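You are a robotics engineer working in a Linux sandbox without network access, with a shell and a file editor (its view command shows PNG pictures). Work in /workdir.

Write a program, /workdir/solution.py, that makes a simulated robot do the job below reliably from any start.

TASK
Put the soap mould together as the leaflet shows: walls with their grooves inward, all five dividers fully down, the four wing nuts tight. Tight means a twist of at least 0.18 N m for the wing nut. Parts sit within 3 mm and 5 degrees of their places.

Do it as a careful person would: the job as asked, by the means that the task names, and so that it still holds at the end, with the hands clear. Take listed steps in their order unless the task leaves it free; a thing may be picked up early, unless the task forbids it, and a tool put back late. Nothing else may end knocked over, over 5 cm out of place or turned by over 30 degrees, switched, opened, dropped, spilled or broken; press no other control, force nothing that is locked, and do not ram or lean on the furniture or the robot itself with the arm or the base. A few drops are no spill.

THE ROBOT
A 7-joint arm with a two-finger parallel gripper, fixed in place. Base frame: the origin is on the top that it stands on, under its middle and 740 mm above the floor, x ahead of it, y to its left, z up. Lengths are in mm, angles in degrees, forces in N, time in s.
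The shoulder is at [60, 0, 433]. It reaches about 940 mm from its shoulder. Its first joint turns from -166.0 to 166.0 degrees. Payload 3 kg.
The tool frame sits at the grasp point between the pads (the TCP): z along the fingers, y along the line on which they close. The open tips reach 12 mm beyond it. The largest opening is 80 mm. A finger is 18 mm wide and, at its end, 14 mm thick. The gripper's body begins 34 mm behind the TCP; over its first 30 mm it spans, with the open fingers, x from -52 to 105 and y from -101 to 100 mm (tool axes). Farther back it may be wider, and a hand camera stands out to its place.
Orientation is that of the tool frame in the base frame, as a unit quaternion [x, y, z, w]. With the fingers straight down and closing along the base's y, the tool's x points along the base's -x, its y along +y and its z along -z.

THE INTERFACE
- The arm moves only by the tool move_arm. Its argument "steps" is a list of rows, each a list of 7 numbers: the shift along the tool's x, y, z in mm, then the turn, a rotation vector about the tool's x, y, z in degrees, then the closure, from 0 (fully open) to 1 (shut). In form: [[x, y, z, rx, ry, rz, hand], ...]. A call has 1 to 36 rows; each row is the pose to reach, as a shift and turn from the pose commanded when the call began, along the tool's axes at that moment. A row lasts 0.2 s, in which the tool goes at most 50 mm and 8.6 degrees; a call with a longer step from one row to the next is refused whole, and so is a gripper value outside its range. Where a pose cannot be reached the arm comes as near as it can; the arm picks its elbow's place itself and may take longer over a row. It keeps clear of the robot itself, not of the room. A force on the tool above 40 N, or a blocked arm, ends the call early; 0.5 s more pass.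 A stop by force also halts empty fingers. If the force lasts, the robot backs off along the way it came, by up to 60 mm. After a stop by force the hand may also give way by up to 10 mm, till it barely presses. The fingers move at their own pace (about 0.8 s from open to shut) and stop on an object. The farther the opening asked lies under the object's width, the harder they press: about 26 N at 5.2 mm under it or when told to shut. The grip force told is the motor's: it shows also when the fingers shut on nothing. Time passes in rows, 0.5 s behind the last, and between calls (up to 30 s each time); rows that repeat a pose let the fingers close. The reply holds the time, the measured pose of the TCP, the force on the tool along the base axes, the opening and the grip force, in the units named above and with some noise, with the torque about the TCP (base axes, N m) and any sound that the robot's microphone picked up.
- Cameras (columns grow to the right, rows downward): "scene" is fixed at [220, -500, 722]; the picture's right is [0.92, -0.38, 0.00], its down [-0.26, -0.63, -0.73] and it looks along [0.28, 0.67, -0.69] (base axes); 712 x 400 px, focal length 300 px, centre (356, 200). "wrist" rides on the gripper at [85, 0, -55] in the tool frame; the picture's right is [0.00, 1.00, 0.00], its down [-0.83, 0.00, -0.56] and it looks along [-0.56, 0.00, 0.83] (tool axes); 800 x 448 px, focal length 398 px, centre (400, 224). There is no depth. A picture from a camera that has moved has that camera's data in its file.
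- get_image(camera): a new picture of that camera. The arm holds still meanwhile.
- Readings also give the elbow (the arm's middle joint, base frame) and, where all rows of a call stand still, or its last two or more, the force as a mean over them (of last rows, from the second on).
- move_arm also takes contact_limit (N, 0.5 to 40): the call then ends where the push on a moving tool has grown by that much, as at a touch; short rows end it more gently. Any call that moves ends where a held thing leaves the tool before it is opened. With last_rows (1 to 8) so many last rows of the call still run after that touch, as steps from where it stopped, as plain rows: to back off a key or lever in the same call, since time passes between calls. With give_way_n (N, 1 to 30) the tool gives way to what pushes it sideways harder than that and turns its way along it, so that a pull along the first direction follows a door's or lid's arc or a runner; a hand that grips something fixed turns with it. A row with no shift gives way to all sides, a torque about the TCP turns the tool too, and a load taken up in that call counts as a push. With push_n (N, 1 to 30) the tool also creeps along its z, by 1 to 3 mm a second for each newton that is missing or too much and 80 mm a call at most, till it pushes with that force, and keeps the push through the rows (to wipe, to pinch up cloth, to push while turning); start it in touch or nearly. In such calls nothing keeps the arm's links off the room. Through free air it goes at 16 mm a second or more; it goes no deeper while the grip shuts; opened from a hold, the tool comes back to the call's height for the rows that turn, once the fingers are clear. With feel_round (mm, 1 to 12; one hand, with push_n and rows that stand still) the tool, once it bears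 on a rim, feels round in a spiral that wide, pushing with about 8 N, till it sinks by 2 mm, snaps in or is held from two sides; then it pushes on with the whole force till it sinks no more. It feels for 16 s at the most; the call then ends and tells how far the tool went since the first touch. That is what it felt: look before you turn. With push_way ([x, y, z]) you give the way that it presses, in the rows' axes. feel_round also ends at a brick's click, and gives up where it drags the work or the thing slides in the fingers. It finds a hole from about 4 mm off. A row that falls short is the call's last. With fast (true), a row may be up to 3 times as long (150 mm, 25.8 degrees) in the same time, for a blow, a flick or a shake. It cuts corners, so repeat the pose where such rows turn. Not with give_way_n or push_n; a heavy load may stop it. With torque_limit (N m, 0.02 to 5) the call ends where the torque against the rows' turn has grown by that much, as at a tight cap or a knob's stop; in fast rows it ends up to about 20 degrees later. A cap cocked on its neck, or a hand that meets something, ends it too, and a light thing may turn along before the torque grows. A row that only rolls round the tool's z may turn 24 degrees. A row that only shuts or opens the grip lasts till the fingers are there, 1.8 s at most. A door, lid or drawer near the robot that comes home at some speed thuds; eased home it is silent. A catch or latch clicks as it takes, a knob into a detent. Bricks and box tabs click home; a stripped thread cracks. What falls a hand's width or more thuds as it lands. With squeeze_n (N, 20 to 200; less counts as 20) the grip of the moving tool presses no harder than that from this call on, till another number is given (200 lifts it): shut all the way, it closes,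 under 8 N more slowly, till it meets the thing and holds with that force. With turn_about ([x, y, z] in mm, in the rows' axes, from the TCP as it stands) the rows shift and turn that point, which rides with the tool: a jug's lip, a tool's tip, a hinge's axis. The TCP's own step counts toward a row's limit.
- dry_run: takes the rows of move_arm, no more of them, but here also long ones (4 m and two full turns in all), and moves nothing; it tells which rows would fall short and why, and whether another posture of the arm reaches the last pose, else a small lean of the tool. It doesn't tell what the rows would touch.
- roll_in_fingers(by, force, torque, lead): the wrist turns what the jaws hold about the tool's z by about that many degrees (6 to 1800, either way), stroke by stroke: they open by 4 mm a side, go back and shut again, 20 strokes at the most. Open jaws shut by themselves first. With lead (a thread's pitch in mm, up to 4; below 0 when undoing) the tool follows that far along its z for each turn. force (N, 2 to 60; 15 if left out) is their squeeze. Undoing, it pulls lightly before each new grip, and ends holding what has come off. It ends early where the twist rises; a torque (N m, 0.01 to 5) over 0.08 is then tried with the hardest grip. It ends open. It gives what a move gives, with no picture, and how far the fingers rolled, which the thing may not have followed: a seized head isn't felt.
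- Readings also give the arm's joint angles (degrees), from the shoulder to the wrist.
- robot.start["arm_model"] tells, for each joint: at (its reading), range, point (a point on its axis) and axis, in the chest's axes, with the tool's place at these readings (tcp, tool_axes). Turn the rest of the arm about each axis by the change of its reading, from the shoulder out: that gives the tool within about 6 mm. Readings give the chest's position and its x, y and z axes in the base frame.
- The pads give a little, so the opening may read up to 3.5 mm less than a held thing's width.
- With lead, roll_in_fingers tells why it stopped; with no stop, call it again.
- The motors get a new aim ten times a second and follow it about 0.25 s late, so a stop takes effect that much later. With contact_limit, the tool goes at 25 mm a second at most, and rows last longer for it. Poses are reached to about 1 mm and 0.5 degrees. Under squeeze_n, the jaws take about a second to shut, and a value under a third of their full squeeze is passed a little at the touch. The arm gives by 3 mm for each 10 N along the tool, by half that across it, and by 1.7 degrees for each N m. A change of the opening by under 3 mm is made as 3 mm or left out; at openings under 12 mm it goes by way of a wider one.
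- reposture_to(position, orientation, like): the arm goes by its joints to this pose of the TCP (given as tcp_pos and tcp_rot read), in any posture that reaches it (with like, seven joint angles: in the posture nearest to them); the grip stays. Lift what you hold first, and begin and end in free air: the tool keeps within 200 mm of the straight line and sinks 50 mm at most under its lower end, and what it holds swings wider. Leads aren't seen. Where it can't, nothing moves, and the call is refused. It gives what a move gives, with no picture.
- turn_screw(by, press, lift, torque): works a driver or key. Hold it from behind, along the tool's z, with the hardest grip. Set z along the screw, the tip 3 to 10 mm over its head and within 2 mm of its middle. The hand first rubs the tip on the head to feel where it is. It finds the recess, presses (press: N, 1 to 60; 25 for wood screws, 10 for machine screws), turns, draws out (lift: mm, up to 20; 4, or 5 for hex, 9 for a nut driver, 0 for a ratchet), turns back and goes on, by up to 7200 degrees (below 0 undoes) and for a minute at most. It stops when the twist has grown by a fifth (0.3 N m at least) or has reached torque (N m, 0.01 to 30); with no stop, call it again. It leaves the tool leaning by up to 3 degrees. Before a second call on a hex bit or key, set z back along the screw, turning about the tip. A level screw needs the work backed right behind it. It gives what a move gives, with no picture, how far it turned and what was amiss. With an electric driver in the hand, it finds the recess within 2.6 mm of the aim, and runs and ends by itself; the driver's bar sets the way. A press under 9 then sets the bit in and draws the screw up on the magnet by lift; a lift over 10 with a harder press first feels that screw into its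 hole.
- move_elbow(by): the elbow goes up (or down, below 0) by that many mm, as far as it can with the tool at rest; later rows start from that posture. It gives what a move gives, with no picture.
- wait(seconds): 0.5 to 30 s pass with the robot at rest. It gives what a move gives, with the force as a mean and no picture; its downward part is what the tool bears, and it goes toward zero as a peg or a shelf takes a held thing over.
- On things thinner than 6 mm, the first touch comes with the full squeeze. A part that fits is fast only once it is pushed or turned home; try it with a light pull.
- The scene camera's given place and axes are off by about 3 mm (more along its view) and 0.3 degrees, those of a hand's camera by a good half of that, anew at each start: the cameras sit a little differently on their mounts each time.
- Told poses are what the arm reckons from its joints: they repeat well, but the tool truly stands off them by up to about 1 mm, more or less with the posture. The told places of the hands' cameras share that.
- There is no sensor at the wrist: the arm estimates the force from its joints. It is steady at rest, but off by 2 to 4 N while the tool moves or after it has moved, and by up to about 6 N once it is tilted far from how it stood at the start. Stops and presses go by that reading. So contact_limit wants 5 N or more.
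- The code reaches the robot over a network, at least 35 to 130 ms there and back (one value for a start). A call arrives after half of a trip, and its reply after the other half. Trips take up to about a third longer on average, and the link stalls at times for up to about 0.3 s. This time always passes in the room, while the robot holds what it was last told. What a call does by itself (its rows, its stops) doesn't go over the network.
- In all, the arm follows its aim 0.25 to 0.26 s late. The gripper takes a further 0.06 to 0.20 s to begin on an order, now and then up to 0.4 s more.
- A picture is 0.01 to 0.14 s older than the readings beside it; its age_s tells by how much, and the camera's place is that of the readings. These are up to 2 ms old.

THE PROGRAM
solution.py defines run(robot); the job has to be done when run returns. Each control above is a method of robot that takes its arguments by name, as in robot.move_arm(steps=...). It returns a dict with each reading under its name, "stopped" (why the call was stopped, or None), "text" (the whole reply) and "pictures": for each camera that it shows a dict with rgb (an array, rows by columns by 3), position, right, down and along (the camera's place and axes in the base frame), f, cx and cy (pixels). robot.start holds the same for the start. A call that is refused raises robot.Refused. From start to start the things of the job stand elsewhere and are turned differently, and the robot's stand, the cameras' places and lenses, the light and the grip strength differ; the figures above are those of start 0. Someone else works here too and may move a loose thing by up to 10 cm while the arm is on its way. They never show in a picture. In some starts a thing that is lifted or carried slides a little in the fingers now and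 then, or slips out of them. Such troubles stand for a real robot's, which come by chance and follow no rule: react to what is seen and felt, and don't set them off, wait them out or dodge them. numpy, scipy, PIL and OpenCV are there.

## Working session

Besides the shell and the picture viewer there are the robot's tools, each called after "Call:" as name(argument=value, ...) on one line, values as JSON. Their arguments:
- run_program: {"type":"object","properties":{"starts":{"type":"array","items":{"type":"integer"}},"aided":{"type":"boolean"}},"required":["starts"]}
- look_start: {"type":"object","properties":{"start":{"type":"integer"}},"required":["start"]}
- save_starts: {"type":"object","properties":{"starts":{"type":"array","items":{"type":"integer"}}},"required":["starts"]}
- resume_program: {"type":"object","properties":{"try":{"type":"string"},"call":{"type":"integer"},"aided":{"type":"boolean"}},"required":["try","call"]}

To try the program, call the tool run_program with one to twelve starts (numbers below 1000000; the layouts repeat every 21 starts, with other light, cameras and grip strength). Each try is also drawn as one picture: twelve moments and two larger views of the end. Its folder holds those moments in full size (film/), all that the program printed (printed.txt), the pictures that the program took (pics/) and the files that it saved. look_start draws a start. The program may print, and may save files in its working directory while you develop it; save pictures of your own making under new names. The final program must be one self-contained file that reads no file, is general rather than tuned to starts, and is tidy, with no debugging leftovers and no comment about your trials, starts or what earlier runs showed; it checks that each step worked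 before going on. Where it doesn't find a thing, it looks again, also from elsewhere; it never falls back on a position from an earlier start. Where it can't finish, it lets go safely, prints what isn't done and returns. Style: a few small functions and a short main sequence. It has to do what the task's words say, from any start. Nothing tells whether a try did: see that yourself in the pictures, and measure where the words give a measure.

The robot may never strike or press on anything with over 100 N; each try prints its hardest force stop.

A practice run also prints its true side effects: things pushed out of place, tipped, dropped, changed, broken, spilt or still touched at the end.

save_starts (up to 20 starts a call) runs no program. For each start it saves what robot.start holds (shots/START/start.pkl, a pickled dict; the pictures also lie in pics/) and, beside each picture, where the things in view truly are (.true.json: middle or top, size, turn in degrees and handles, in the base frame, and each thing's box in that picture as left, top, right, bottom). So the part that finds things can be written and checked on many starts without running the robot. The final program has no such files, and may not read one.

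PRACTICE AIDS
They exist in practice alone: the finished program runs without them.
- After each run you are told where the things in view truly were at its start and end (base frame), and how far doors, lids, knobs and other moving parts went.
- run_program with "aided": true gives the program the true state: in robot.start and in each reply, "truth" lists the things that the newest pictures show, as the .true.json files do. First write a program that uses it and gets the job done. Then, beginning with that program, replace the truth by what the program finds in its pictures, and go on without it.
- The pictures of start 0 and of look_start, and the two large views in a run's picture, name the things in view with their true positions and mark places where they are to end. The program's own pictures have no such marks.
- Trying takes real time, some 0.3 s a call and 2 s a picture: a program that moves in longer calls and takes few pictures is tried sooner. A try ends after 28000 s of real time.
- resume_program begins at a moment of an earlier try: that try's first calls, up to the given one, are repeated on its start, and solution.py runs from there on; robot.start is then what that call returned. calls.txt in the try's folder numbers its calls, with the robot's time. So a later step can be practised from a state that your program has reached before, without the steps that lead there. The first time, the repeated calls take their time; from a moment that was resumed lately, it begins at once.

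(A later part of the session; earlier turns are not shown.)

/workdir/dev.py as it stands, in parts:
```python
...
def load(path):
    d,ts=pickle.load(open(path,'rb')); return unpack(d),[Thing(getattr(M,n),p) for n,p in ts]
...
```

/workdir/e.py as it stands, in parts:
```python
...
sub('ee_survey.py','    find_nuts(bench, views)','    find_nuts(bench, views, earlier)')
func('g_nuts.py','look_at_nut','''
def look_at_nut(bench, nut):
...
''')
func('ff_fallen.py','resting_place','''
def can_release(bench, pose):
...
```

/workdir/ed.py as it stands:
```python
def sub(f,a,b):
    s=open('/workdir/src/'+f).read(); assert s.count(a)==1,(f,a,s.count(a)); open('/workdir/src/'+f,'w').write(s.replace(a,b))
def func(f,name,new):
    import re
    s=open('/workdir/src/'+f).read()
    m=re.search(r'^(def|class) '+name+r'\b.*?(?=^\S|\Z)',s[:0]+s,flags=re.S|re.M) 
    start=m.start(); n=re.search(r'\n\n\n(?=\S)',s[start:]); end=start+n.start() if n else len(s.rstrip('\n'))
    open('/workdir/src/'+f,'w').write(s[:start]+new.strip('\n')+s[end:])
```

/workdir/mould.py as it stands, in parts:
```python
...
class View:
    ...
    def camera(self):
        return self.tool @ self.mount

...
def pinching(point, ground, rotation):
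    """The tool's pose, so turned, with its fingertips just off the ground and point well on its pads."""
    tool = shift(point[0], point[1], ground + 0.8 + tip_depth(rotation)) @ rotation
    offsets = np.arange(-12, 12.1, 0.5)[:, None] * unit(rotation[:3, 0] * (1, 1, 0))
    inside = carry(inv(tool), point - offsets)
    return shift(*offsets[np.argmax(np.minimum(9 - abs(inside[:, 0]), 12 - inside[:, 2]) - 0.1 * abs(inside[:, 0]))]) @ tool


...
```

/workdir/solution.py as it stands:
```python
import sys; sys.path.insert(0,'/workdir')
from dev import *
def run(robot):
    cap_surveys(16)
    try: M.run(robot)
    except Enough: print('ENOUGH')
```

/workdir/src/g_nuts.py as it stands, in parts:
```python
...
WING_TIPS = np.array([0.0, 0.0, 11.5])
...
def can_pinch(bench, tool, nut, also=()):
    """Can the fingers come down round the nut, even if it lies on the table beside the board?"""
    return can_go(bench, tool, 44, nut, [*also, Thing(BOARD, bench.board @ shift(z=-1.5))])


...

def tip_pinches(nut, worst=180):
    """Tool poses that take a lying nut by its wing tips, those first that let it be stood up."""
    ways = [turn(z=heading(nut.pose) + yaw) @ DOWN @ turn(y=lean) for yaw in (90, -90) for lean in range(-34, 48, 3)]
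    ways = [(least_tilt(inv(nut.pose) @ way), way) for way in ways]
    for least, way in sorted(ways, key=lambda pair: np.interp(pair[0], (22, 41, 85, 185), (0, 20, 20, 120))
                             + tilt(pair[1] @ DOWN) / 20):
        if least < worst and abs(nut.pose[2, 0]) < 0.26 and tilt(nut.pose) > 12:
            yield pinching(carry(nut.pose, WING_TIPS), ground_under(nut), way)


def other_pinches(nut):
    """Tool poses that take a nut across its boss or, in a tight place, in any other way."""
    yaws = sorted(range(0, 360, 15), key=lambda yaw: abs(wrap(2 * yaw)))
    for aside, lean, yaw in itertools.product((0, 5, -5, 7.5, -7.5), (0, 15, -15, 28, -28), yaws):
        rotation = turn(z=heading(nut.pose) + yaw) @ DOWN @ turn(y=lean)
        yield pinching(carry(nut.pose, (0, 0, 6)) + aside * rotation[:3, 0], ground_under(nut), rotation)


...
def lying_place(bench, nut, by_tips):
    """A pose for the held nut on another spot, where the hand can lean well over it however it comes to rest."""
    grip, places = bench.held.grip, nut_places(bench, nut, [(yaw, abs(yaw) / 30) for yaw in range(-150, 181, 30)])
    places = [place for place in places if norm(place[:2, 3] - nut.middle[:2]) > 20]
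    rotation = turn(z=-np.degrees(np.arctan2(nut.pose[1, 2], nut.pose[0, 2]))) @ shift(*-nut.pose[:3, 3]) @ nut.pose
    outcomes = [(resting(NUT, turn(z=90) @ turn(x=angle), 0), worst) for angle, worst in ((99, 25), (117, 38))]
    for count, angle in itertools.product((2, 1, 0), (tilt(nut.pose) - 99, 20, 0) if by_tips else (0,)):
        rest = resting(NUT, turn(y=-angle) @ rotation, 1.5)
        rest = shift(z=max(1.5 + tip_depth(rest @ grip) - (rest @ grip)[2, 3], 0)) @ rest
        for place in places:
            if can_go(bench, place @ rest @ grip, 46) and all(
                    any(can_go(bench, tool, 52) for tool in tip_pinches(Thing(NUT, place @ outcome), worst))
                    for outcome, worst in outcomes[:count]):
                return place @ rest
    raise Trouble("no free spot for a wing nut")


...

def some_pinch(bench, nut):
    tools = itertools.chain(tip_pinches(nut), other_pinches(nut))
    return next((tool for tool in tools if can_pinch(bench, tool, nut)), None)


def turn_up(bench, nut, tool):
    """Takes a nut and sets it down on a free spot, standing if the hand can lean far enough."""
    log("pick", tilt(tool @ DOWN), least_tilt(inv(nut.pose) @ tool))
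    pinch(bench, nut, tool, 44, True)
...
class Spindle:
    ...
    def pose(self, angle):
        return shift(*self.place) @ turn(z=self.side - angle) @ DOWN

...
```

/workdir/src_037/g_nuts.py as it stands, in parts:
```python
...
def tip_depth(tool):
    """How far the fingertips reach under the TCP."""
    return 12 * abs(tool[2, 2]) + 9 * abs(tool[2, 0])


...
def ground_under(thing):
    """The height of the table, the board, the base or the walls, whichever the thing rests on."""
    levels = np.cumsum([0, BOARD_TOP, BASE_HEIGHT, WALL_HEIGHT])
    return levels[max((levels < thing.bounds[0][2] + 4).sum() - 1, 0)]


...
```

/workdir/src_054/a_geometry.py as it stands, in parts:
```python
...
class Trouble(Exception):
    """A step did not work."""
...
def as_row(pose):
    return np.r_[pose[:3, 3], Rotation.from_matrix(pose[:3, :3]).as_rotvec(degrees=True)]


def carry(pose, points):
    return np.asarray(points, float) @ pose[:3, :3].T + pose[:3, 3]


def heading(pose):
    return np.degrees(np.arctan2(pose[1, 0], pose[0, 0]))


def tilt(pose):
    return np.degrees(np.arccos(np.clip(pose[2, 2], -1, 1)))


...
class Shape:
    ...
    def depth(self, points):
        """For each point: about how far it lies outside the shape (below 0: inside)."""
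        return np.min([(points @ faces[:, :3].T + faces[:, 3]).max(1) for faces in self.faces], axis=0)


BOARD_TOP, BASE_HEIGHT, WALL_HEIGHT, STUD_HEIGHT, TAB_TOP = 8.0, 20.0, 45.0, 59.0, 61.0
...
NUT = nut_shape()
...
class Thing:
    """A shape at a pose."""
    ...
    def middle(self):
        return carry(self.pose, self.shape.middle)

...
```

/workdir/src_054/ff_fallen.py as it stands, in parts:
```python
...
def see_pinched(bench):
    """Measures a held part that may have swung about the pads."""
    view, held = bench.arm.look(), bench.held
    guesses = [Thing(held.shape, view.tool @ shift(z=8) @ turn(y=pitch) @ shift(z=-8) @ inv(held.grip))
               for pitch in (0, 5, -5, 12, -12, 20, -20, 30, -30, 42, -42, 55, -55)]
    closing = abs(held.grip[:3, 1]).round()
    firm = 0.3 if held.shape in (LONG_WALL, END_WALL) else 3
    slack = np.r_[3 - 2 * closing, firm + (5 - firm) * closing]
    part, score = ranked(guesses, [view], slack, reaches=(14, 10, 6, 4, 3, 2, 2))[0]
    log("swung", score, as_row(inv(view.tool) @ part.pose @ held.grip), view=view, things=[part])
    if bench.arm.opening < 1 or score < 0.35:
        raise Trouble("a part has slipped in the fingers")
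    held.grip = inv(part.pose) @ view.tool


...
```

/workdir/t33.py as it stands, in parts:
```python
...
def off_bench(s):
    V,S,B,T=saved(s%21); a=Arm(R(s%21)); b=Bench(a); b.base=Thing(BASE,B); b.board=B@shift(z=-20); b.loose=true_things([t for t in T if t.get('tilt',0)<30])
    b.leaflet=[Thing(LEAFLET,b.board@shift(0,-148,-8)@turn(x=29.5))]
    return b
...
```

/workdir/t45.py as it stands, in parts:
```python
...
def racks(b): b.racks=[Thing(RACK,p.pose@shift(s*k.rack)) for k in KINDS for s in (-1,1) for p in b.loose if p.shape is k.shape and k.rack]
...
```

```bash
cd /workdir; cat > e11.py <<'EOF'
from ed import *
sub('g_nuts.py','def tip_pinches(nut, worst=180):','def tip_pinches(nut, ground, worst=180):')
sub('g_nuts.py','yield pinching(carry(nut.pose, WING_TIPS), ground_under(nut), way)','yield pinching(carry(nut.pose, WING_TIPS), ground, way)')
sub('g_nuts.py','def other_pinches(nut):','def other_pinches(nut, ground):')
sub('g_nuts.py','aside * rotation[:3, 0], ground_under(nut), rotation)','aside * rotation[:3, 0], ground, rotation)')
sub('g_nuts.py','tip_pinches(Thing(NUT, place @ outcome), worst))','tip_pinches(Thing(NUT, place @ outcome), BOARD_TOP, worst))')
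func('g_nuts.py','some_pinch','''
def some_pinch(bench, nut):
    """The best way to take a nut that the hand has room for; at the board's rim, either level may be the ground."""
    grounds = sorted({ground_under(nut), max(ground_under(nut), BOARD_TOP)},
                     reverse=bool(carry(nut.pose, (0, 0, 6))[2] > BOARD_TOP + 2.5))
    tools = (tool for ground in grounds for pinches in (tip_pinches, other_pinches) for tool in pinches(nut, ground))
    return next((tool for tool in tools if can_pinch(bench, tool, nut)), None)
''')
sub('ff_fallen.py','''    if bench.arm.opening < 1 or score < 0.35:
        raise Trouble("a part has slipped in the fingers")
    held.grip = inv(part.pose) @ view.tool
''','''    too_near = held.shape.depth(carry(held.grip @ inv(view.tool), view.camera[None, :3, 3]))[0] < 22
    if bench.arm.opening < 1 or score < 0.35 and not too_near:
        raise Trouble("a part has slipped in the fingers")
    if score >= 0.35:
        held.grip = inv(part.pose) @ view.tool
''')
EOF
python e11.py; python -c "import dev"; grep -n "BOARD_TOP\b" src/a_geometry.py src/d_find.py src/e_bench.py | head; grep -n "def resting" -A8 src/*.py; grep -n "def depth" -A8 src/*.py
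cat > t71.py <<'EOF'
from t45 import *
np.set_printoptions(precision=1)
b=off_bench(91); racks(b); print(as_row(b.board))
for f in sorted(glob.glob('runs/054_start91/v*_nut.pkl')):
    v,ts=load(f); nut=ts[0]; p=carry(inv(b.board),nut.middle)
    if p[1]<200: continue
    b.loose=[t for t in b.loose if t.shape is not NUT]+[nut]
    t=some_pinch(b,nut)
    print(f[-12:],p,nut.middle[2].round(1),round(tilt(nut.pose)),round(heading(nut.pose)),None if t is None else (round(tilt(t@DOWN)),round(abs(t[:3,1]@nut.pose[:3,0]),2),carry(inv(t),carry(nut.pose,(0,0,6))),round(t[2,3]-tip_depth(t),1)))
EOF
python t71.py; python t68.py
```

```text
src/a_geometry.py:148:BOARD_TOP, BASE_HEIGHT, WALL_HEIGHT, STUD_HEIGHT, TAB_TOP = 8.0, 20.0, 45.0, 59.0, 61.0
src/d_find.py:89:        rows[:, 2] = np.maximum(rows[:, 2], BOARD_TOP - ((shape.corners - shape.middle) @ turns[:, 2].T).min(0))
src/d_find.py:115:def resting(shape, rotation, ground=BOARD_TOP):
src/d_find.py:125:def fit_nut(spot, views, others, grounds=(BOARD_TOP, 0)):
src/e_bench.py:23:BOARD = blocks(((-360, 360), (-105, 215), (-BOARD_TOP, 0)))
src/e_bench.py:127:        least = min(margin, hand.bounds[0][2] - BOARD_TOP)
src/d_find.py:115:def resting(shape, rotation, ground=BOARD_TOP):
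src/d_find.py-116-    """The shape so turned, lying on the ground with its middle over the origin."""
src/d_find.py-117-    middle = carry(rotation, shape.middle)
src/d_find.py-118-    return shift(-middle[0], -middle[1], ground - carry(rotation, shape.corners)[:, 2].min()) @ rotation
src/d_find.py-119-
src/d_find.py-120-
src/d_find.py-121-NUT_RESTS = [turn(x=tilted) @ turn(z=rolled) for tilted, rolled in
src/d_find.py-122-             ((0, 0), (99, 0), (117, 0), (94, 17), (94, -17), (142, 0), (142, 31), (142, -31), (178, 0))]
src/d_find.py-123-
--
src/ee_survey.py:85:def resting_parts(bench, kind, views, rests, earlier=()):
src/ee_survey.py-86-    """What may be missing parts: where they were earlier, and wherever they may rest in one of these ways."""
src/ee_survey.py-87-    found = candidates(kind.shape, rests, kind.hue, views, bench.board[:3, 3], 500, 3 * bench.missing(kind) + 2,
src/ee_survey.py-88-                       bench.things, flips=(0, 180) if kind.is_wall else (0,))
src/ee_survey.py-89-    earlier = [part for part in earlier if part.shape is kind.shape]
src/ee_survey.py-90-    found += ranked(earlier, views, (2, 2, 1, 1, 1, 1), bench.things, (3, 2, 1.5))
src/ee_survey.py-91-    return weighed(found, views, colour_clues(bench, kind, views))
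src/ee_survey.py-92-
src/ee_survey.py-93-
--
src/ff_fallen.py:85:def resting_place(bench, kind):
src/ff_fallen.py-86-    """A pose for the held part on a free spot of the board, if possible one from which it can be taken again."""
src/ff_fallen.py-87-    grip, hand = bench.held.grip, bench.arm.pose[:2, 3]
src/ff_fallen.py-88-    spots = [bench.board @ shift(x, y) for x, y in itertools.product(range(-330, 331, 30), range(-63, 188, 25))]
src/ff_fallen.py-89-    spots.sort(key=lambda spot: norm(spot[:2, 3] - hand) / 3 + abs(norm(spot[:2, 3] - SHOULDER) - 550)
src/ff_fallen.py-90-               + abs((inv(bench.board) @ spot)[1, 3] - 100))
src/ff_fallen.py-91-    rests = [rest for _, rest in rests_for(kind, grip)]
src/ff_fallen.py-92-    for choosy, rest in [*itertools.product((True, False), rests), (False, DOWN @ inv(grip))]:
src/ff_fallen.py-93-        for spot, yaw in itertools.product(spots, range(0, 360, 30)):
src/a_geometry.py:143:    def depth(self, points):
src/a_geometry.py-144-        """For each point: about how far it lies outside the shape (below 0: inside)."""
src/a_geometry.py-145-        return np.min([(points @ faces[:, :3].T + faces[:, 3]).max(1) for faces in self.faces], axis=0)
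src/a_geometry.py-146-
src/a_geometry.py-147-
src/a_geometry.py-148-BOARD_TOP, BASE_HEIGHT, WALL_HEIGHT, STUD_HEIGHT, TAB_TOP = 8.0, 20.0, 45.0, 59.0, 61.0
src/a_geometry.py-149-STUD_X, STUD_Y, WALL_Y, END_X, LONG_Y, CROSS_X = 112.0, 74.0, 72.0, 98.5, 21.5, 48.0
src/a_geometry.py-150-STUDS = [(x, y) for x in (STUD_X, -STUD_X) for y in (STUD_Y, -STUD_Y)]
src/a_geometry.py-151-
[550. 195.   8.   0.   0.   0.]
v006_nut.pkl [ 32.  211.6   3.2] 11.2 142 -115 (0, np.float64(0.0), array([0. , 0. , 7.7]), np.float64(8.8))
v007_nut.pkl [ -1.4 202.6   4.8] 12.8 117 80 (47, np.float64(1.0), array([-2., -0., 12.]), np.float64(8.8))
v008_nut.pkl [ 32.  211.7   2.6] 10.6 142 -115 (0, np.float64(0.0), array([0. , 0. , 8.3]), np.float64(8.8))
v009_nut.pkl [ -1.6 202.8   4.7] 12.7 117 80 (47, np.float64(1.0), array([-2.1, -0. , 12.1]), np.float64(8.8))
v100_nut.pkl [ 32.8 212.    3.1] 11.1 142 -114 (0, np.float64(0.0), array([0. , 0. , 7.7]), np.float64(8.8))
v101_nut.pkl [ 32.9 211.8   3.3] 11.3 142 -114 (0, np.float64(0.0), array([0. , 0. , 7.5]), np.float64(8.8))
v102_nut.pkl [ 32.7 212.1   3. ] 11.0 141 -114 (0, np.float64(0.0), array([0. , 0. , 7.8]), np.float64(8.8))
v103_nut.pkl [ 33.1 211.7   3.3] 11.3 142 -114 (0, np.float64(0.0), array([ 0. , -0. ,  7.5]), np.float64(8.8))
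v104_nut.pkl [ 32.5 212.2   2.7] 10.7 141 -114 (0, np.float64(0.0), array([ 0. , -0. ,  8.2]), np.float64(8.8))
v105_nut.pkl [ 33.  211.8   3.2] 11.2 142 -114 (0, np.float64(0.0), array([0. , 0. , 7.6]), np.float64(8.8))
v106_nut.pkl [ 32.7 212.1   3. ] 11.0 141 -114 (0, np.float64(0.0), array([0. , 0. , 7.8]), np.float64(8.8))
v107_nut.pkl [ 33.1 211.9   3.8] 11.8 141 -114 (0, np.float64(0.0), array([0. , 0. , 7.1]), np.float64(8.8))
v108_nut.pkl [ 32.8 211.8   3.5] 11.5 142 -114 (0, np.float64(0.0), array([-0. ,  0. ,  7.3]), np.float64(8.8))
v109_nut.pkl [ 33.1 211.8   3.9] 11.9 141 -114 (0, np.float64(0.0), array([ 0., -0.,  7.]), np.float64(8.8))
v110_nut.pkl [ 32.7 211.9   3.3] 11.3 142 -114 (0, np.float64(0.0), array([0. , 0. , 7.5]), np.float64(8.8))
[550. 245.   8.   0.   0.   0.]
v001_nut.pkl [-156.   220.5   -1.7] 113 122 (15, np.float64(0.49), array([7.6, 0. , 5.7])) board 0.72 [-0.  -2.8]
v003_nut.pkl [-161.8  229.4   -2.7] 99 147 (15, np.float64(0.85), array([4.7, 0. , 8. ])) board 0.74 [-0.  -2.5]
v005_nut.pkl [-156.8  227.1   -2.6] 99 121 (15, np.float64(0.49), array([ 4.7, -0. ,  8. ])) board 0.73 [-0.  -2.7]
v007_nut.pkl [-164.2  234.2   -2.6] 99 153 (0, np.float64(0.85), array([0. , 0. , 7.1])) board 0.77 [ 0.  -2.4]
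v009_nut.pkl [-163.1  229.3   -2.8] 99 104 (0, np.float64(0.25), array([0. , 0. , 7.2])) board 0.52 [ 2.8 -1.7]
v011_nut.pkl [-166.9  238.3   -2.6] 100 140 (0, np.float64(0.7), array([0. , 0. , 6.9])) board 0.29 [ 2.3 -0.5]
v090_nut.pkl [-169.6  229.8   -2.9] 99 93 (0, np.float64(0.0), array([-0. ,  0. ,  7.3])) board 0.58 [ 2.7 -0.9]
v092_nut.pkl [-171.4  229.3   -2.5] 99 101 (0, np.float64(0.25), array([ 0. , -0. ,  6.9])) board 0.65 [ 0.  -2.4]
v094_nut.pkl [-172.2  228.8   -2.2] 95 105 (0, np.float64(0.26), array([ 0. , -0. ,  6.7])) board 0.56 [ 3.4 -1.7]
v096_nut.pkl [-20.5 205.4   4.7] 119 155 (34, np.float64(1.0), array([ 1.5, -0.1, 10.9])) board 0.51 [ 0.  -1.5]
v104_nut.pkl [-174.5  228.3   -3.1] 98 110 (15, np.float64(0.25), array([5.3, 0. , 8.4])) board 0.59 [ 3.4 -0.7]
v106_nut.pkl [-174.8  230.2   -3.2] 99 119 (0, np.float64(0.49), array([0. , 0. , 7.6])) board 0.64 [ 0.  -2.3]
v108_nut.pkl [-175.   232.2   -2.9] 99 146 (0, np.float64(0.85), array([-0. , -0. ,  7.3])) board 0.51 [ 3.7 -1.5]
v110_nut.pkl [-176.   229.2   -3.4] 99 116 (0, np.float64(0.49), array([0. , 0. , 7.8])) board 0.68 [-1.1 -2.7]
v112_nut.pkl [-175.1  233.5   -3.1] 99 139 (0, np.float64(0.7), array([0. , 0. , 7.5])) board 0.66 [ 0.2 -2.7]
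v113_nut.pkl [-175.1  233.5   -2.9] 99 138 (0, np.float64(0.7), array([0. , 0. , 7.4])) board 0.42 [3.2 0.5]
random
oooooooooooooooooooooooooooooottoooooooooooooooooooooooooooo
```

```bash
cd /workdir; python build.py; cat scen_nuts.py; cp scen_nuts.py solution.py
```

```text
2029 lines; over 125: []
import sys; sys.path.insert(0,'/workdir')
from dev import *
def run(robot):
    cap_surveys(5)
    b=Bench(Arm(robot))
    try: print(persist(b,stand_nuts))
    except Enough: print('ENOUGH')
```

Call:
run_program(starts=[91,81])

```text
start 91: the program ran to its end; ended at 530 s after 258 calls; force stops 0; side effects: none; picture: runs/055_start91/film.png
truly, at the start (base frame, mm): long wall middle [875.0, 225.0, 31.0], turned -90.0 degrees; end wall middle [295.0, 163.0, 31.0], turned -180.0 degrees; long wall middle [820.0, 225.0, 31.0], turned -90.0 degrees; end wall middle [295.0, 115.0, 31.0], turned -180.0 degrees; long divider middle [768.0, 225.0, 39.0], turned -90.0 degrees; long divider middle [723.0, 225.0, 39.0], turned -90.0 degrees; cross divider middle [295.0, 211.0, 39.0], turned 180.0 degrees; cross divider middle [295.0, 256.0, 39.0], turned -180.0 degrees; cross divider middle [295.0, 301.0, 39.0], turned -180.0 degrees; wing nut middle [483.0, 388.0, 14.0], turned 18.0 degrees; wing nut middle [566.0, 339.0, 14.0], turned 104.0 degrees; wing nut middle [582.0, 407.0, 12.0], turned -115.0 degrees; wing nut middle [549.0, 398.0, 13.0], turned 80.0 degrees
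truly, at the end (base frame, mm): long wall middle [875.0, 225.0, 31.0], turned -90.0 degrees; end wall middle [295.0, 163.0, 31.0], turned 180.0 degrees; long wall middle [820.0, 225.0, 31.0], turned -90.0 degrees; end wall middle [295.0, 115.0, 31.0], turned 180.0 degrees; long divider middle [768.0, 225.0, 39.0], turned -90.0 degrees; long divider middle [723.0, 225.0, 39.0], turned -90.0 degrees; cross divider middle [295.0, 211.0, 39.0], turned 180.0 degrees; cross divider middle [295.0, 256.0, 39.0], turned 180.0 degrees; cross divider middle [295.0, 301.0, 39.0], turned 180.0 degrees; wing nut middle [301.0, 365.0, 17.0], turned -1.0 degrees; wing nut middle [473.0, 364.0, 17.0], turned 30.0 degrees; wing nut middle [623.0, 379.0, 17.0], turned -160.0 degrees; wing nut middle [375.0, 364.0, 17.0], turned 0.0 degrees; soap mould board middle [550.0, 250.0, 10.0], turned 180.0 degrees; mould base middle [550.0, 195.0, 48.0], turned 180.0 degrees
True

start 81: the program ran to its end; ended at 504 s after 260 calls; force stops 0; side effects: none; picture: runs/055_start81/film.png
truly, at the start (base frame, mm): long wall middle [881.0, 240.0, 31.0], turned -96.0 degrees; end wall middle [295.0, 213.0, 31.0], turned 180.0 degrees; long wall middle [806.0, 250.0, 31.0], turned -87.0 degrees; end wall middle [295.0, 165.0, 31.0], turned 180.0 degrees; long divider middle [768.0, 275.0, 39.0], turned -90.0 degrees; long divider middle [723.0, 275.0, 39.0], turned -90.0 degrees; cross divider middle [295.0, 261.0, 39.0], turned 180.0 degrees; cross divider middle [295.0, 306.0, 39.0], turned 180.0 degrees; cross divider middle [295.0, 351.0, 39.0], turned 180.0 degrees; wing nut middle [395.0, 467.0, 10.0], turned 126.0 degrees; wing nut middle [394.0, 351.0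, 14.0], turned -60.0 degrees; wing nut middle [629.0, 422.0, 13.0], turned -10.0 degrees; wing nut middle [529.0, 451.0, 13.0], turned 155.0 degrees; leaflet middle [540.0, -60.0, 133.0], turned -166.0 degrees; mould base middle [550.0, 245.0, 48.0], turned 180.0 degrees; soap mould board middle [550.0, 300.0, 10.0], turned 180.0 degrees
truly, at the end (base frame, mm): long wall middle [881.0, 240.0, 31.0], turned -96.0 degrees; end wall middle [295.0, 213.0, 31.0], turned -180.0 degrees; long wall middle [806.0, 250.0, 31.0], turned -87.0 degrees; end wall middle [295.0, 165.0, 31.0], turned -180.0 degrees; long divider middle [768.0, 275.0, 39.0], turned -90.0 degrees; long divider middle [723.0, 275.0, 39.0], turned -90.0 degrees; cross divider middle [295.0, 261.0, 39.0], turned -180.0 degrees; cross divider middle [295.0, 306.0, 39.0], turned -180.0 degrees; cross divider middle [295.0, 351.0, 39.0], turned -180.0 degrees; wing nut middle [375.0, 413.0, 17.0], turned 0.0 degrees; wing nut middle [697.0, 423.0, 17.0], turned 117.0 degrees; wing nut middle [300.0, 416.0, 17.0], turned 0.0 degrees; wing nut middle [546.0, 431.0, 17.0], turned 25.0 degrees; soap mould board middle [550.0, 300.0, 10.0], turned -180.0 degrees; mould base middle [550.0, 245.0, 48.0], turned -180.0 degrees
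True
```

```bash
cd /workdir; cp -r src src_056; cp tidy.py solution.py; python -c "import ast;ast.parse(open('solution.py').read())"; grep -n "open(\|pickle\|import " solution.py
```

```text
6:import itertools
8:import cv2
9:import numpy as np
10:from numpy.linalg import inv, norm
11:from scipy import fft, ndimage
12:from scipy.spatial import ConvexHull
13:from scipy.spatial.transform import Rotation
```

Call:
run_program(starts=[98,99,100,101,102,103,104,105,106,107,108,109])

```text
start 98: the program ran to its end; ended at 1518 s after 749 calls; force stops 0; side effects: none; picture: runs/056_start98/film.png
truly, at the start (base frame, mm): long wall middle [903.0, 160.0, 31.0], turned 93.0 degrees; end wall middle [295.0, 113.0, 31.0], turned 180.0 degrees; long wall middle [839.0, 236.0, 31.0], turned 91.0 degrees; end wall middle [295.0, 65.0, 31.0], turned 180.0 degrees; long divider middle [768.0, 175.0, 39.0], turned -90.0 degrees; long divider middle [723.0, 175.0, 39.0], turned -90.0 degrees; cross divider middle [295.0, 161.0, 39.0], turned 180.0 degrees; cross divider middle [295.0, 206.0, 39.0], turned 180.0 degrees; cross divider middle [295.0, 251.0, 39.0], turned 180.0 degrees; wing nut middle [390.0, 332.0, 14.0], turned 100.0 degrees; wing nut middle [499.0, 269.0, 14.0], turned -17.0 degrees; wing nut middle [450.0, 357.0, 12.0], turned -136.0 degrees; wing nut middle [700.0, 323.0, 13.0], turned 0.0 degrees; leaflet middle [490.0, -114.0, 133.0], turned -174.0 degrees; mould base middle [550.0, 145.0, 48.0], turned 180.0 degrees; soap mould board middle [550.0, 200.0, 10.0], turned 180.0 degrees
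truly, at the end (base frame, mm): long wall middle [554.0, 215.0, 50.0], turned 179.0 degrees; end wall middle [651.0, 141.0, 51.0], turned 89.0 degrees; long wall middle [550.0, 71.0, 50.0], turned -1.0 degrees; end wall middle [454.0, 145.0, 51.0], turned -92.0 degrees; long divider middle [553.0, 165.0, 59.0], turned 179.0 degrees; long divider middle [552.0, 121.0, 59.0], turned 179.0 degrees; cross divider middle [552.0, 143.0, 59.0], turned -91.0 degrees; cross divider middle [600.0, 142.0, 59.0], turned -91.0 degrees; cross divider middle [504.0, 144.0, 59.0], turned -91.0 degrees; wing nut middle [441.0, 220.0, 81.0], turned 48.0 degrees; wing nut middle [438.0, 72.0, 81.0], turned -149.0 degrees; wing nut middle [662.0, 66.0, 81.0], turned 26.0 degrees; wing nut middle [665.0, 214.0, 81.0], turned -141.0 degrees; mould base middle [551.0, 143.0, 48.0], turned 179.0 degrees; soap mould board middle [551.0, 201.0, 10.0], turned -180.0 degrees; leaflet middle [490.0, -114.0, 133.0], turned -174.0 degrees
The mould is together.

start 99: the program ran to its end; ended at 1741 s after 858 calls; force stops 0; side effects: none; picture: runs/056_start99/film.png
truly, at the start (base frame, mm): long wall middle [614.0, -617.0, 30.0], turned -166.0 degrees; end wall middle [76.0, -270.0, 31.0], turned 135.0 degrees; long wall middle [492.0, -597.0, 31.0], turned -135.0 degrees; end wall middle [43.0, -304.0, 31.0], turned 135.0 degrees; long divider middle [455.0, -561.0, 39.0], turned -135.0 degrees; long divider middle [423.0, -529.0, 39.0], turned -135.0 degrees; cross divider middle [110.0, -236.0, 39.0], turned 135.0 degrees; cross divider middle [142.0, -204.0, 39.0], turned 135.0 degrees; cross divider middle [174.0, -172.0, 39.0], turned 135.0 degrees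; wing nut middle [516.0, -416.0, 14.0], turned 132.0 degrees; wing nut middle [378.0, -251.0, 14.0], turned 41.0 degrees; wing nut middle [384.0, -302.0, 13.0], turned 177.0 degrees; wing nut middle [437.0, -333.0, 13.0], turned -144.0 degrees; leaflet middle [62.0, -676.0, 133.0], turned 138.0 degrees; mould base middle [279.0, -428.0, 48.0], turned 135.0 degrees
truly, at the end (base frame, mm): long wall middle [333.0, -378.0, 50.0], turned 134.0 degrees; end wall middle [352.0, -498.0, 51.0], turned 44.0 degrees; long wall middle [230.0, -478.0, 50.0], turned -46.0 degrees; end wall middle [213.0, -357.0, 51.0], turned -136.0 degrees; long divider middle [298.0, -414.0, 59.0], turned 135.0 degrees; long divider middle [267.0, -444.0, 59.0], turned 135.0 degrees; cross divider middle [282.0, -429.0, 59.0], turned 44.0 degrees; cross divider middle [316.0, -463.0, 59.0], turned 44.0 degrees; cross divider middle [248.0, -395.0, 59.0], turned 44.0 degrees; wing nut middle [307.0, -559.0, 81.0], turned -44.0 degrees; wing nut middle [150.0, -399.0, 81.0], turned -61.0 degrees; wing nut middle [256.0, -296.0, 81.0], turned -38.0 degrees; wing nut middle [412.0, -456.0, 81.0], turned -34.0 degrees; mould base middle [281.0, -427.0, 48.0], turned 134.0 degrees; soap mould board middle [319.0, -390.0, 10.0], turned 135.0 degrees; leaflet middle [62.0, -676.0, 133.0], turned 138.0 degrees
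The mould is together.

start 100: the program ran to its end; ended at 1597 s after 769 calls; force stops 0; side effects: none; picture: runs/056_start100/film.png
truly, at the start (base frame, mm): long wall middle [721.0, -436.0, 31.0], turned -133.0 degrees; end wall middle [324.0, -22.0, 31.0], turned 135.0 degrees; long wall middle [739.0, -350.0, 31.0], turned -135.0 degrees; end wall middle [290.0, -56.0, 31.0], turned 135.0 degrees; long divider middle [702.0, -313.0, 39.0], turned -135.0 degrees; long divider middle [670.0, -281.0, 39.0], turned -135.0 degrees; cross divider middle [358.0, 11.0, 39.0], turned 135.0 degrees; cross divider middle [390.0, 43.0, 39.0], turned 135.0 degrees; cross divider middle [421.0, 75.0, 39.0], turned 135.0 degrees; wing nut middle [710.0, -125.0, 14.0], turned -42.0 degrees; wing nut middle [758.0, -152.0, 14.0], turned -37.0 degrees; wing nut middle [533.0, 47.0, 13.0], turned 134.0 degrees; wing nut middle [751.0, -102.0, 12.0], turned 61.0 degrees
truly, at the end (base frame, mm): long wall middle [582.0, -129.0, 50.0], turned 135.0 degrees; end wall middle [600.0, -250.0, 51.0], turned 45.0 degrees; long wall middle [480.0, -231.0, 50.0], turned -45.0 degrees; end wall middle [461.0, -109.0, 51.0], turned -135.0 degrees; long divider middle [546.0, -165.0, 59.0], turned 135.0 degrees; long divider middle [516.0, -195.0, 59.0], turned 135.0 degrees; cross divider middle [531.0, -180.0, 59.0], turned 45.0 degrees; cross divider middle [565.0, -214.0, 59.0], turned 45.0 degrees; cross divider middle [497.0, -146.0, 59.0], turned 45.0 degrees; wing nut middle [661.0, -207.0, 81.0], turned 2.0 degrees; wing nut middle [504.0, -48.0, 81.0], turned -172.0 degrees; wing nut middle [399.0, -152.0, 81.0], turned 2.0 degrees;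 wing nut middle [556.0, -311.0, 81.0], turned -4.0 degrees; mould base middle [530.0, -180.0, 48.0], turned 135.0 degrees; soap mould board middle [567.0, -142.0, 10.0], turned 135.0 degrees; leaflet middle [320.0, -406.0, 133.0], turned 136.0 degrees
The mould is together.

start 101: the program ran to its end; ended at 1634 s after 796 calls; force stops 0; side effects: none; picture: runs/056_start101/film.png
truly, at the start (base frame, mm): long wall middle [899.0, 172.0, 31.0], turned 91.0 degrees; end wall middle [295.0, 113.0, 31.0], turned 180.0 degrees; long wall middle [820.0, 175.0, 31.0], turned -90.0 degrees; end wall middle [295.0, 65.0, 31.0], turned 180.0 degrees; long divider middle [768.0, 175.0, 39.0], turned -90.0 degrees; long divider middle [723.0, 175.0, 39.0], turned -90.0 degrees; cross divider middle [295.0, 161.0, 39.0], turned 180.0 degrees; cross divider middle [295.0, 206.0, 39.0], turned -180.0 degrees; cross divider middle [295.0, 251.0, 39.0], turned -180.0 degrees; wing nut middle [494.0, 289.0, 14.0], turned -55.0 degrees; wing nut middle [513.0, 356.0, 12.0], turned -106.0 degrees; wing nut middle [461.0, 355.0, 13.0], turned -56.0 degrees; wing nut middle [693.0, 300.0, 13.0], turned 88.0 degrees; mould base middle [550.0, 145.0, 48.0], turned 180.0 degrees; soap mould board middle [550.0, 200.0, 10.0], turned -180.0 degrees; leaflet middle [546.0, -158.0, 133.0], turned -177.0 degrees
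truly, at the end (base frame, mm): long wall middle [553.0, 215.0, 50.0], turned 179.0 degrees; end wall middle [651.0, 142.0, 51.0], turned 89.0 degrees; long wall middle [551.0, 71.0, 50.0], turned -1.0 degrees; end wall middle [453.0, 145.0, 51.0], turned -91.0 degrees; long divider middle [552.0, 164.0, 59.0], turned 179.0 degrees; long divider middle [552.0, 121.0, 59.0], turned 179.0 degrees; cross divider middle [552.0, 143.0, 59.0], turned -91.0 degrees; cross divider middle [600.0, 142.0, 59.0], turned -91.0 degrees; cross divider middle [504.0, 144.0, 59.0], turned -91.0 degrees; wing nut middle [664.0, 216.0, 81.0], turned -142.0 degrees; wing nut middle [438.0, 71.0, 81.0], turned -150.0 degrees; wing nut middle [662.0, 68.0, 81.0], turned 32.0 degrees; wing nut middle [440.0, 219.0, 81.0], turned 54.0 degrees; mould base middle [551.0, 143.0, 48.0], turned 179.0 degrees; soap mould board middle [551.0, 201.0, 10.0], turned -180.0 degrees; leaflet middle [546.0, -158.0, 133.0], turned -177.0 degrees
The mould is together.

start 102: the program ran to its end; ended at 1861 s after 926 calls; force stops 1, the hardest at 40 N; side effects: none; picture: runs/056_start102/film.png
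truly, at the start (base frame, mm): long wall middle [881.0, 240.0, 31.0], turned -96.0 degrees; end wall middle [295.0, 213.0, 31.0], turned 180.0 degrees; long wall middle [806.0, 250.0, 31.0], turned -87.0 degrees; end wall middle [295.0, 165.0, 31.0], turned 180.0 degrees; long divider middle [768.0, 275.0, 39.0], turned -90.0 degrees; long divider middle [723.0, 275.0, 39.0], turned -90.0 degrees; cross divider middle [295.0, 261.0, 39.0], turned 180.0 degrees; cross divider middle [295.0, 306.0, 39.0], turned 180.0 degrees; cross divider middle [295.0, 351.0, 39.0], turned 180.0 degrees; wing nut middle [395.0, 467.0, 10.0], turned 126.0 degrees; wing nut middle [394.0, 351.0, 14.0], turned -60.0 degrees; wing nut middle [629.0, 422.0, 13.0], turned -10.0 degrees; wing nut middle [529.0, 451.0, 13.0], turned 155.0 degrees; leaflet middle [540.0, -60.0, 133.0], turned -166.0 degrees; mould base middle [550.0, 245.0, 48.0], turned 180.0 degrees; soap mould board middle [550.0, 300.0, 10.0], turned 180.0 degrees
truly, at the end (base frame, mm): long wall middle [553.0, 328.0, 50.0], turned 179.0 degrees; end wall middle [649.0, 254.0, 51.0], turned 89.0 degrees; long wall middle [549.0, 184.0, 50.0], turned -1.0 degrees; end wall middle [452.0, 257.0, 51.0], turned -91.0 degrees; long divider middle [551.0, 277.0, 59.0], turned 179.0 degrees; long divider middle [550.0, 234.0, 59.0], turned 179.0 degrees; cross divider middle [551.0, 256.0, 59.0], turned -91.0 degrees; cross divider middle [599.0, 254.0, 59.0], turned -91.0 degrees; cross divider middle [503.0, 256.0, 59.0], turned -91.0 degrees; wing nut middle [437.0, 184.0, 81.0], turned 48.0 degrees; wing nut middle [664.0, 327.0, 81.0], turned 47.0 degrees; wing nut middle [440.0, 332.0, 81.0], turned 10.0 degrees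; wing nut middle [661.0, 179.0, 81.0], turned -140.0 degrees; mould base middle [551.0, 256.0, 48.0], turned 179.0 degrees; soap mould board middle [552.0, 301.0, 10.0], turned -180.0 degrees; leaflet middle [540.0, -60.0, 133.0], turned -166.0 degrees
The mould is together.

start 103: the program ran to its end; ended at 1744 s after 831 calls; force stops 0; side effects: none; picture: runs/056_start103/film.png
truly, at the start (base frame, mm): long wall middle [919.0, -12.0, 30.0], turned -116.0 degrees; end wall middle [295.0, -87.0, 31.0], turned 180.0 degrees; long wall middle [820.0, -25.0, 31.0], turned -90.0 degrees; end wall middle [295.0, -135.0, 31.0], turned 180.0 degrees; long divider middle [768.0, -25.0, 39.0], turned -90.0 degrees; long divider middle [723.0, -25.0, 39.0], turned -90.0 degrees; cross divider middle [295.0, -39.0, 39.0], turned 180.0 degrees; cross divider middle [295.0, 6.0, 39.0], turned 180.0 degrees; cross divider middle [295.0, 51.0, 39.0], turned 180.0 degrees; wing nut middle [615.0, 116.0, 14.0], turned 115.0 degrees; wing nut middle [711.0, 132.0, 14.0], turned 172.0 degrees; wing nut middle [543.0, 160.0, 12.0], turned -93.0 degrees; wing nut middle [529.0, 66.0, 13.0], turned -140.0 degrees
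truly, at the end (base frame, mm): long wall middle [553.0, 16.0, 50.0], turned 179.0 degrees; end wall middle [651.0, -57.0, 51.0], turned 89.0 degrees; long wall middle [551.0, -127.0, 50.0], turned -1.0 degrees; end wall middle [453.0, -54.0, 51.0], turned -91.0 degrees; long divider middle [553.0, -33.0, 59.0], turned 179.0 degrees; long divider middle [552.0, -76.0, 59.0], turned 179.0 degrees; cross divider middle [553.0, -55.0, 59.0], turned -91.0 degrees; cross divider middle [601.0, -56.0, 59.0], turned -91.0 degrees; cross divider middle [505.0, -54.0, 59.0], turned -91.0 degrees; wing nut middle [441.0, 21.0, 81.0], turned -160.0 degrees; wing nut middle [665.0, 17.0, 81.0], turned 23.0 degrees; wing nut middle [438.0, -127.0, 81.0], turned -175.0 degrees; wing nut middle [662.0, -131.0, 81.0], turned 2.0 degrees; mould base middle [551.0, -55.0, 48.0], turned 179.0 degrees; soap mould board middle [551.0, 0.0, 10.0], turned -180.0 degrees; leaflet middle [503.0, -338.0, 133.0], turned -177.0 degrees
The mould is together.

start 104: the program ran to its end; ended at 3076 s after 1391 calls; force stops 1, the hardest at 40 N; side effects: none; picture: runs/056_start104/film.png
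truly, at the start (base frame, mm): long wall middle [901.0, 172.0, 31.0], turned 71.0 degrees; end wall middle [295.0, 113.0, 31.0], turned 180.0 degrees; long wall middle [820.0, 175.0, 31.0], turned -90.0 degrees; end wall middle [295.0, 65.0, 31.0], turned 180.0 degrees; long divider middle [768.0, 175.0, 39.0], turned -90.0 degrees; long divider middle [723.0, 175.0, 39.0], turned -90.0 degrees; cross divider middle [295.0, 161.0, 39.0], turned 180.0 degrees; cross divider middle [295.0, 206.0, 39.0], turned -180.0 degrees; cross divider middle [295.0, 251.0, 39.0], turned -180.0 degrees; wing nut middle [414.0, 329.0, 14.0], turned 86.0 degrees; wing nut middle [332.0, 348.0, 14.0], turned -84.0 degrees; wing nut middle [754.0, 306.0, 13.0], turned 66.0 degrees; wing nut middle [656.0, 340.0, 13.0], turned -150.0 degrees; leaflet middle [499.0, -152.0, 133.0], turned 164.0 degrees; mould base middle [550.0, 145.0, 48.0], turned 180.0 degrees; soap mould board middle [550.0, 200.0, 10.0], turned -180.0 degrees
truly, at the end (base frame, mm): long wall middle [557.0, 219.0, 50.0], turned 179.0 degrees; end wall middle [655.0, 145.0, 51.0], turned 90.0 degrees; long wall middle [555.0, 75.0, 50.0], turned -1.0 degrees; end wall middle [458.0, 149.0, 51.0], turned -91.0 degrees; long divider middle [557.0, 169.0, 59.0], turned 179.0 degrees; long divider middle [556.0, 126.0, 59.0], turned 179.0 degrees; cross divider middle [556.0, 147.0, 59.0], turned -91.0 degrees; cross divider middle [509.0, 148.0, 59.0], turned -91.0 degrees; cross divider middle [604.0, 146.0, 59.0], turned -90.0 degrees; wing nut middle [443.0, 74.0, 81.0], turned -148.0 degrees; wing nut middle [667.0, 72.0, 81.0], turned 33.0 degrees; wing nut middle [668.0, 220.0, 81.0], turned 39.0 degrees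; wing nut middle [444.0, 222.0, 81.0], turned 43.0 degrees; mould base middle [555.0, 147.0, 48.0], turned 179.0 degrees; soap mould board middle [551.0, 201.0, 10.0], turned -180.0 degrees; leaflet middle [499.0, -152.0, 133.0], turned 164.0 degrees
The mould is together.

start 105: the program ran to its end; ended at 2254 s after 1033 calls; force stops 0; side effects: none; picture: runs/056_start105/film.png
truly, at the start (base frame, mm): long wall middle [874.0, -16.0, 29.0], turned 123.0 degrees; end wall middle [245.0, -137.0, 31.0], turned -180.0 degrees; long wall middle [770.0, -75.0, 31.0], turned -90.0 degrees; end wall middle [245.0, -185.0, 31.0], turned -180.0 degrees; long divider middle [718.0, -75.0, 39.0], turned -90.0 degrees; long divider middle [673.0, -75.0, 39.0], turned -90.0 degrees; cross divider middle [245.0, -89.0, 39.0], turned 180.0 degrees; cross divider middle [245.0, -44.0, 39.0], turned -180.0 degrees; cross divider middle [245.0, 1.0, 39.0], turned -180.0 degrees; wing nut middle [402.0, 22.0, 14.0], turned 172.0 degrees; wing nut middle [295.0, 109.0, 12.0], turned 159.0 degrees; wing nut middle [365.0, 58.0, 13.0], turned -124.0 degrees; wing nut middle [595.0, 63.0, 13.0], turned -171.0 degrees; mould base middle [500.0, -105.0, 48.0], turned -180.0 degrees; soap mould board middle [500.0, -50.0, 10.0], turned -180.0 degrees; leaflet middle [531.0, -426.0, 133.0], turned -175.0 degrees
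truly, at the end (base frame, mm): long wall middle [503.0, -31.0, 51.0], turned 180.0 degrees; end wall middle [602.0, -103.0, 51.0], turned 90.0 degrees; long wall middle [503.0, -176.0, 50.0], turned 0.0 degrees; end wall middle [404.0, -103.0, 51.0], turned -90.0 degrees; long divider middle [503.0, -82.0, 59.0], turned -180.0 degrees; long divider middle [504.0, -125.0, 59.0], turned -180.0 degrees; cross divider middle [504.0, -104.0, 59.0], turned -90.0 degrees; cross divider middle [552.0, -103.0, 59.0], turned -90.0 degrees; cross divider middle [456.0, -103.0, 59.0], turned -90.0 degrees; wing nut middle [615.0, -30.0, 81.0], turned -164.0 degrees; wing nut middle [615.0, -178.0, 81.0], turned 13.0 degrees; wing nut middle [391.0, -178.0, 81.0], turned -10.0 degrees; soap mould board middle [501.0, -50.0, 10.0], turned -180.0 degrees; mould base middle [503.0, -104.0, 48.0], turned -180.0 degrees
Not done: 1 of the wing nuts (a wing nut is missing or out of reach).

start 106: the program ran to its end; ended at 1783 s after 850 calls; force stops 0; side effects: none; picture: runs/056_start106/film.png
truly, at the start (base frame, mm): long wall middle [750.0, -429.0, 31.0], turned 36.0 degrees; end wall middle [324.0, -22.0, 31.0], turned 135.0 degrees; long wall middle [739.0, -350.0, 31.0], turned -135.0 degrees; end wall middle [290.0, -56.0, 31.0], turned 135.0 degrees; long divider middle [702.0, -313.0, 39.0], turned -135.0 degrees; long divider middle [670.0, -281.0, 39.0], turned -135.0 degrees; cross divider middle [358.0, 11.0, 39.0], turned 135.0 degrees; cross divider middle [390.0, 43.0, 39.0], turned 135.0 degrees; cross divider middle [421.0, 75.0, 39.0], turned 135.0 degrees; wing nut middle [787.0, -166.0, 14.0], turned -76.0 degrees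; wing nut middle [806.0, -223.0, 14.0], turned 138.0 degrees; wing nut middle [749.0, -101.0, 12.0], turned 94.0 degrees; wing nut middle [624.0, -46.0, 13.0], turned -74.0 degrees; leaflet middle [295.0, -365.0, 133.0], turned 124.0 degrees; mould base middle [527.0, -180.0, 48.0], turned 135.0 degrees; soap mould board middle [566.0, -141.0, 10.0], turned 135.0 degrees
truly, at the end (base frame, mm): long wall middle [585.0, -132.0, 50.0], turned 132.0 degrees; end wall middle [599.0, -254.0, 51.0], turned 42.0 degrees; long wall middle [478.0, -230.0, 50.0], turned -48.0 degrees; end wall middle [466.0, -107.0, 51.0], turned -138.0 degrees; long divider middle [548.0, -166.0, 59.0], turned 132.0 degrees; long divider middle [517.0, -195.0, 59.0], turned 132.0 degrees; cross divider middle [533.0, -181.0, 59.0], turned 42.0 degrees; cross divider middle [565.0, -216.0, 59.0], turned 42.0 degrees; cross divider middle [500.0, -145.0, 59.0], turned 42.0 degrees; wing nut middle [662.0, -213.0, 81.0], turned -180.0 degrees; wing nut middle [511.0, -48.0, 81.0], turned 20.0 degrees; wing nut middle [402.0, -147.0, 81.0], turned -3.0 degrees; wing nut middle [553.0, -313.0, 81.0], turned 171.0 degrees; mould base middle [532.0, -180.0, 48.0], turned 132.0 degrees; soap mould board middle [567.0, -141.0, 10.0], turned 135.0 degrees; leaflet middle [295.0, -365.0, 133.0], turned 124.0 degrees
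The mould is together.

start 107: the program ran to its end; ended at 2036 s after 953 calls; force stops 0; side effects: none; picture: runs/056_start107/film.png
truly, at the start (base frame, mm): long wall middle [900.0, 5.0, 13.0], turned 79.0 degrees; end wall middle [245.0, -137.0, 31.0], turned 180.0 degrees; long wall middle [776.0, -34.0, 31.0], turned -83.0 degrees; end wall middle [245.0, -185.0, 31.0], turned 180.0 degrees; long divider middle [718.0, -75.0, 39.0], turned -90.0 degrees; long divider middle [673.0, -75.0, 39.0], turned -90.0 degrees; cross divider middle [245.0, -89.0, 39.0], turned 180.0 degrees; cross divider middle [245.0, -44.0, 39.0], turned 180.0 degrees; cross divider middle [245.0, 1.0, 39.0], turned 180.0 degrees; wing nut middle [510.0, 75.0, 14.0], turned 83.0 degrees; wing nut middle [707.0, 71.0, 13.0], turned -121.0 degrees; wing nut middle [640.0, 77.0, 13.0], turned 102.0 degrees; wing nut middle [439.0, 34.0, 13.0], turned -115.0 degrees; mould base middle [500.0, -105.0, 48.0], turned 180.0 degrees; soap mould board middle [500.0, -50.0, 10.0], turned 180.0 degrees; leaflet middle [503.0, -412.0, 133.0], turned -178.0 degrees
truly, at the end (base frame, mm): long wall middle [511.0, -33.0, 50.0], turned 178.0 degrees; end wall middle [608.0, -108.0, 51.0], turned 88.0 degrees; long wall middle [506.0, -177.0, 50.0], turned -2.0 degrees; end wall middle [410.0, -102.0, 51.0], turned -92.0 degrees; long divider middle [510.0, -83.0, 59.0], turned 178.0 degrees; long divider middle [509.0, -126.0, 59.0], turned 178.0 degrees; cross divider middle [509.0, -105.0, 59.0], turned -92.0 degrees; cross divider middle [557.0, -107.0, 59.0], turned -92.0 degrees; cross divider middle [461.0, -103.0, 59.0], turned -92.0 degrees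; wing nut middle [618.0, -183.0, 81.0], turned -178.0 degrees; wing nut middle [399.0, -27.0, 81.0], turned 17.0 degrees; wing nut middle [623.0, -35.0, 81.0], turned 11.0 degrees; wing nut middle [394.0, -175.0, 81.0], turned -14.0 degrees; mould base middle [508.0, -105.0, 48.0], turned 178.0 degrees; soap mould board middle [501.0, -50.0, 10.0], turned -180.0 degrees; leaflet middle [503.0, -412.0, 133.0], turned -178.0 degrees
The mould is together.

start 108: the program ran to its end; ended at 1582 s after 782 calls; force stops 0; side effects: none; picture: runs/056_start108/film.png
truly, at the start (base frame, mm): long wall middle [789.0, -449.0, 29.0], turned 83.0 degrees; end wall middle [289.0, -58.0, 31.0], turned 135.0 degrees; long wall middle [636.0, -442.0, 31.0], turned -135.0 degrees; end wall middle [255.0, -92.0, 31.0], turned 135.0 degrees; long divider middle [667.0, -349.0, 39.0], turned -135.0 degrees; long divider middle [635.0, -317.0, 39.0], turned -135.0 degrees; cross divider middle [322.0, -24.0, 39.0], turned 135.0 degrees; cross divider middle [354.0, 8.0, 39.0], turned 135.0 degrees; cross divider middle [386.0, 40.0, 39.0], turned 135.0 degrees; wing nut middle [702.0, -210.0, 14.0], turned 178.0 degrees; wing nut middle [718.0, -118.0, 6.0], turned 28.0 degrees; wing nut middle [504.0, -71.0, 13.0], turned -42.0 degrees; wing nut middle [769.0, -282.0, 13.0], turned -119.0 degrees; mould base middle [491.0, -216.0, 48.0], turned 135.0 degrees; soap mould board middle [530.0, -177.0, 10.0], turned 135.0 degrees
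truly, at the end (base frame, mm): long wall middle [545.0, -168.0, 50.0], turned 135.0 degrees; end wall middle [564.0, -288.0, 51.0], turned 45.0 degrees; long wall middle [443.0, -270.0, 50.0], turned -45.0 degrees; end wall middle [424.0, -149.0, 51.0], turned -135.0 degrees; long divider middle [509.0, -203.0, 59.0], turned 135.0 degrees; long divider middle [479.0, -234.0, 59.0], turned 135.0 degrees; cross divider middle [494.0, -219.0, 59.0], turned 45.0 degrees; cross divider middle [528.0, -253.0, 59.0], turned 45.0 degrees; cross divider middle [460.0, -185.0, 59.0], turned 45.0 degrees; wing nut middle [467.0, -87.0, 81.0], turned 11.0 degrees; wing nut middle [520.0, -350.0, 81.0], turned -19.0 degrees; wing nut middle [362.0, -191.0, 81.0], turned -12.0 degrees; wing nut middle [625.0, -245.0, 81.0], turned -175.0 degrees; mould base middle [494.0, -218.0, 48.0], turned 135.0 degrees; soap mould board middle [532.0, -177.0, 10.0], turned 135.0 degrees; leaflet middle [277.0, -438.0, 133.0], turned 126.0 degrees
The mould is together.

start 109: the program ran to its end; ended at 2112 s after 859 calls; force stops 0; side effects: none; picture: runs/056_start109/film.png
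truly, at the start (base frame, mm): long wall middle [699.0, 568.0, 31.0], turned -23.0 degrees; end wall middle [341.0, 76.0, 31.0], turned -135.0 degrees; long wall middle [668.0, 491.0, 31.0], turned -45.0 degrees; end wall middle [375.0, 42.0, 31.0], turned -135.0 degrees; long divider middle [632.0, 455.0, 39.0], turned -45.0 degrees; long divider middle [600.0, 423.0, 39.0], turned -45.0 degrees; cross divider middle [307.0, 110.0, 39.0], turned -135.0 degrees; cross divider middle [275.0, 142.0, 39.0], turned -135.0 degrees; cross divider middle [243.0, 174.0, 39.0], turned -135.0 degrees; wing nut middle [518.0, 552.0, 14.0], turned 110.0 degrees; wing nut middle [424.0, 451.0, 14.0], turned -58.0 degrees; wing nut middle [332.0, 300.0, 13.0], turned 60.0 degrees; wing nut middle [373.0, 421.0, 13.0], turned 17.0 degrees; leaflet middle [671.0, 46.0, 133.0], turned -150.0 degrees; mould base middle [499.0, 279.0, 48.0], turned -135.0 degrees; soap mould board middle [460.0, 318.0, 10.0], turned -135.0 degrees
truly, at the end (base frame, mm): long wall middle [423.0, 397.0, 31.0], turned 45.0 degrees; end wall middle [341.0, 76.0, 31.0], turned -135.0 degrees; long wall middle [549.0, 229.0, 51.0], turned 46.0 degrees; long divider middle [632.0, 455.0, 39.0], turned -45.0 degrees; long divider middle [600.0, 423.0, 39.0], turned -45.0 degrees; cross divider middle [307.0, 110.0, 39.0], turned -135.0 degrees; cross divider middle [275.0, 142.0, 39.0], turned -135.0 degrees; cross divider middle [243.0, 174.0, 39.0], turned -135.0 degrees; wing nut middle [246.0, 286.0, 17.0], turned -164.0 degrees; wing nut middle [509.0, 551.0, 17.0], turned 40.0 degrees; wing nut middle [300.0, 341.0, 17.0], turned 15.0 degrees; wing nut middle [371.0, 410.0, 17.0], turned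 14.0 degrees; soap mould board middle [460.0, 318.0, 10.0], turned -135.0 degrees; mould base middle [497.0, 279.0, 48.0], turned -134.0 degrees; leaflet middle [671.0, 46.0, 133.0], turned -150.0 degrees
Not done: the long walls, the end walls, the long dividers, the cross dividers, the wing nuts (the long wall does not go in).
```

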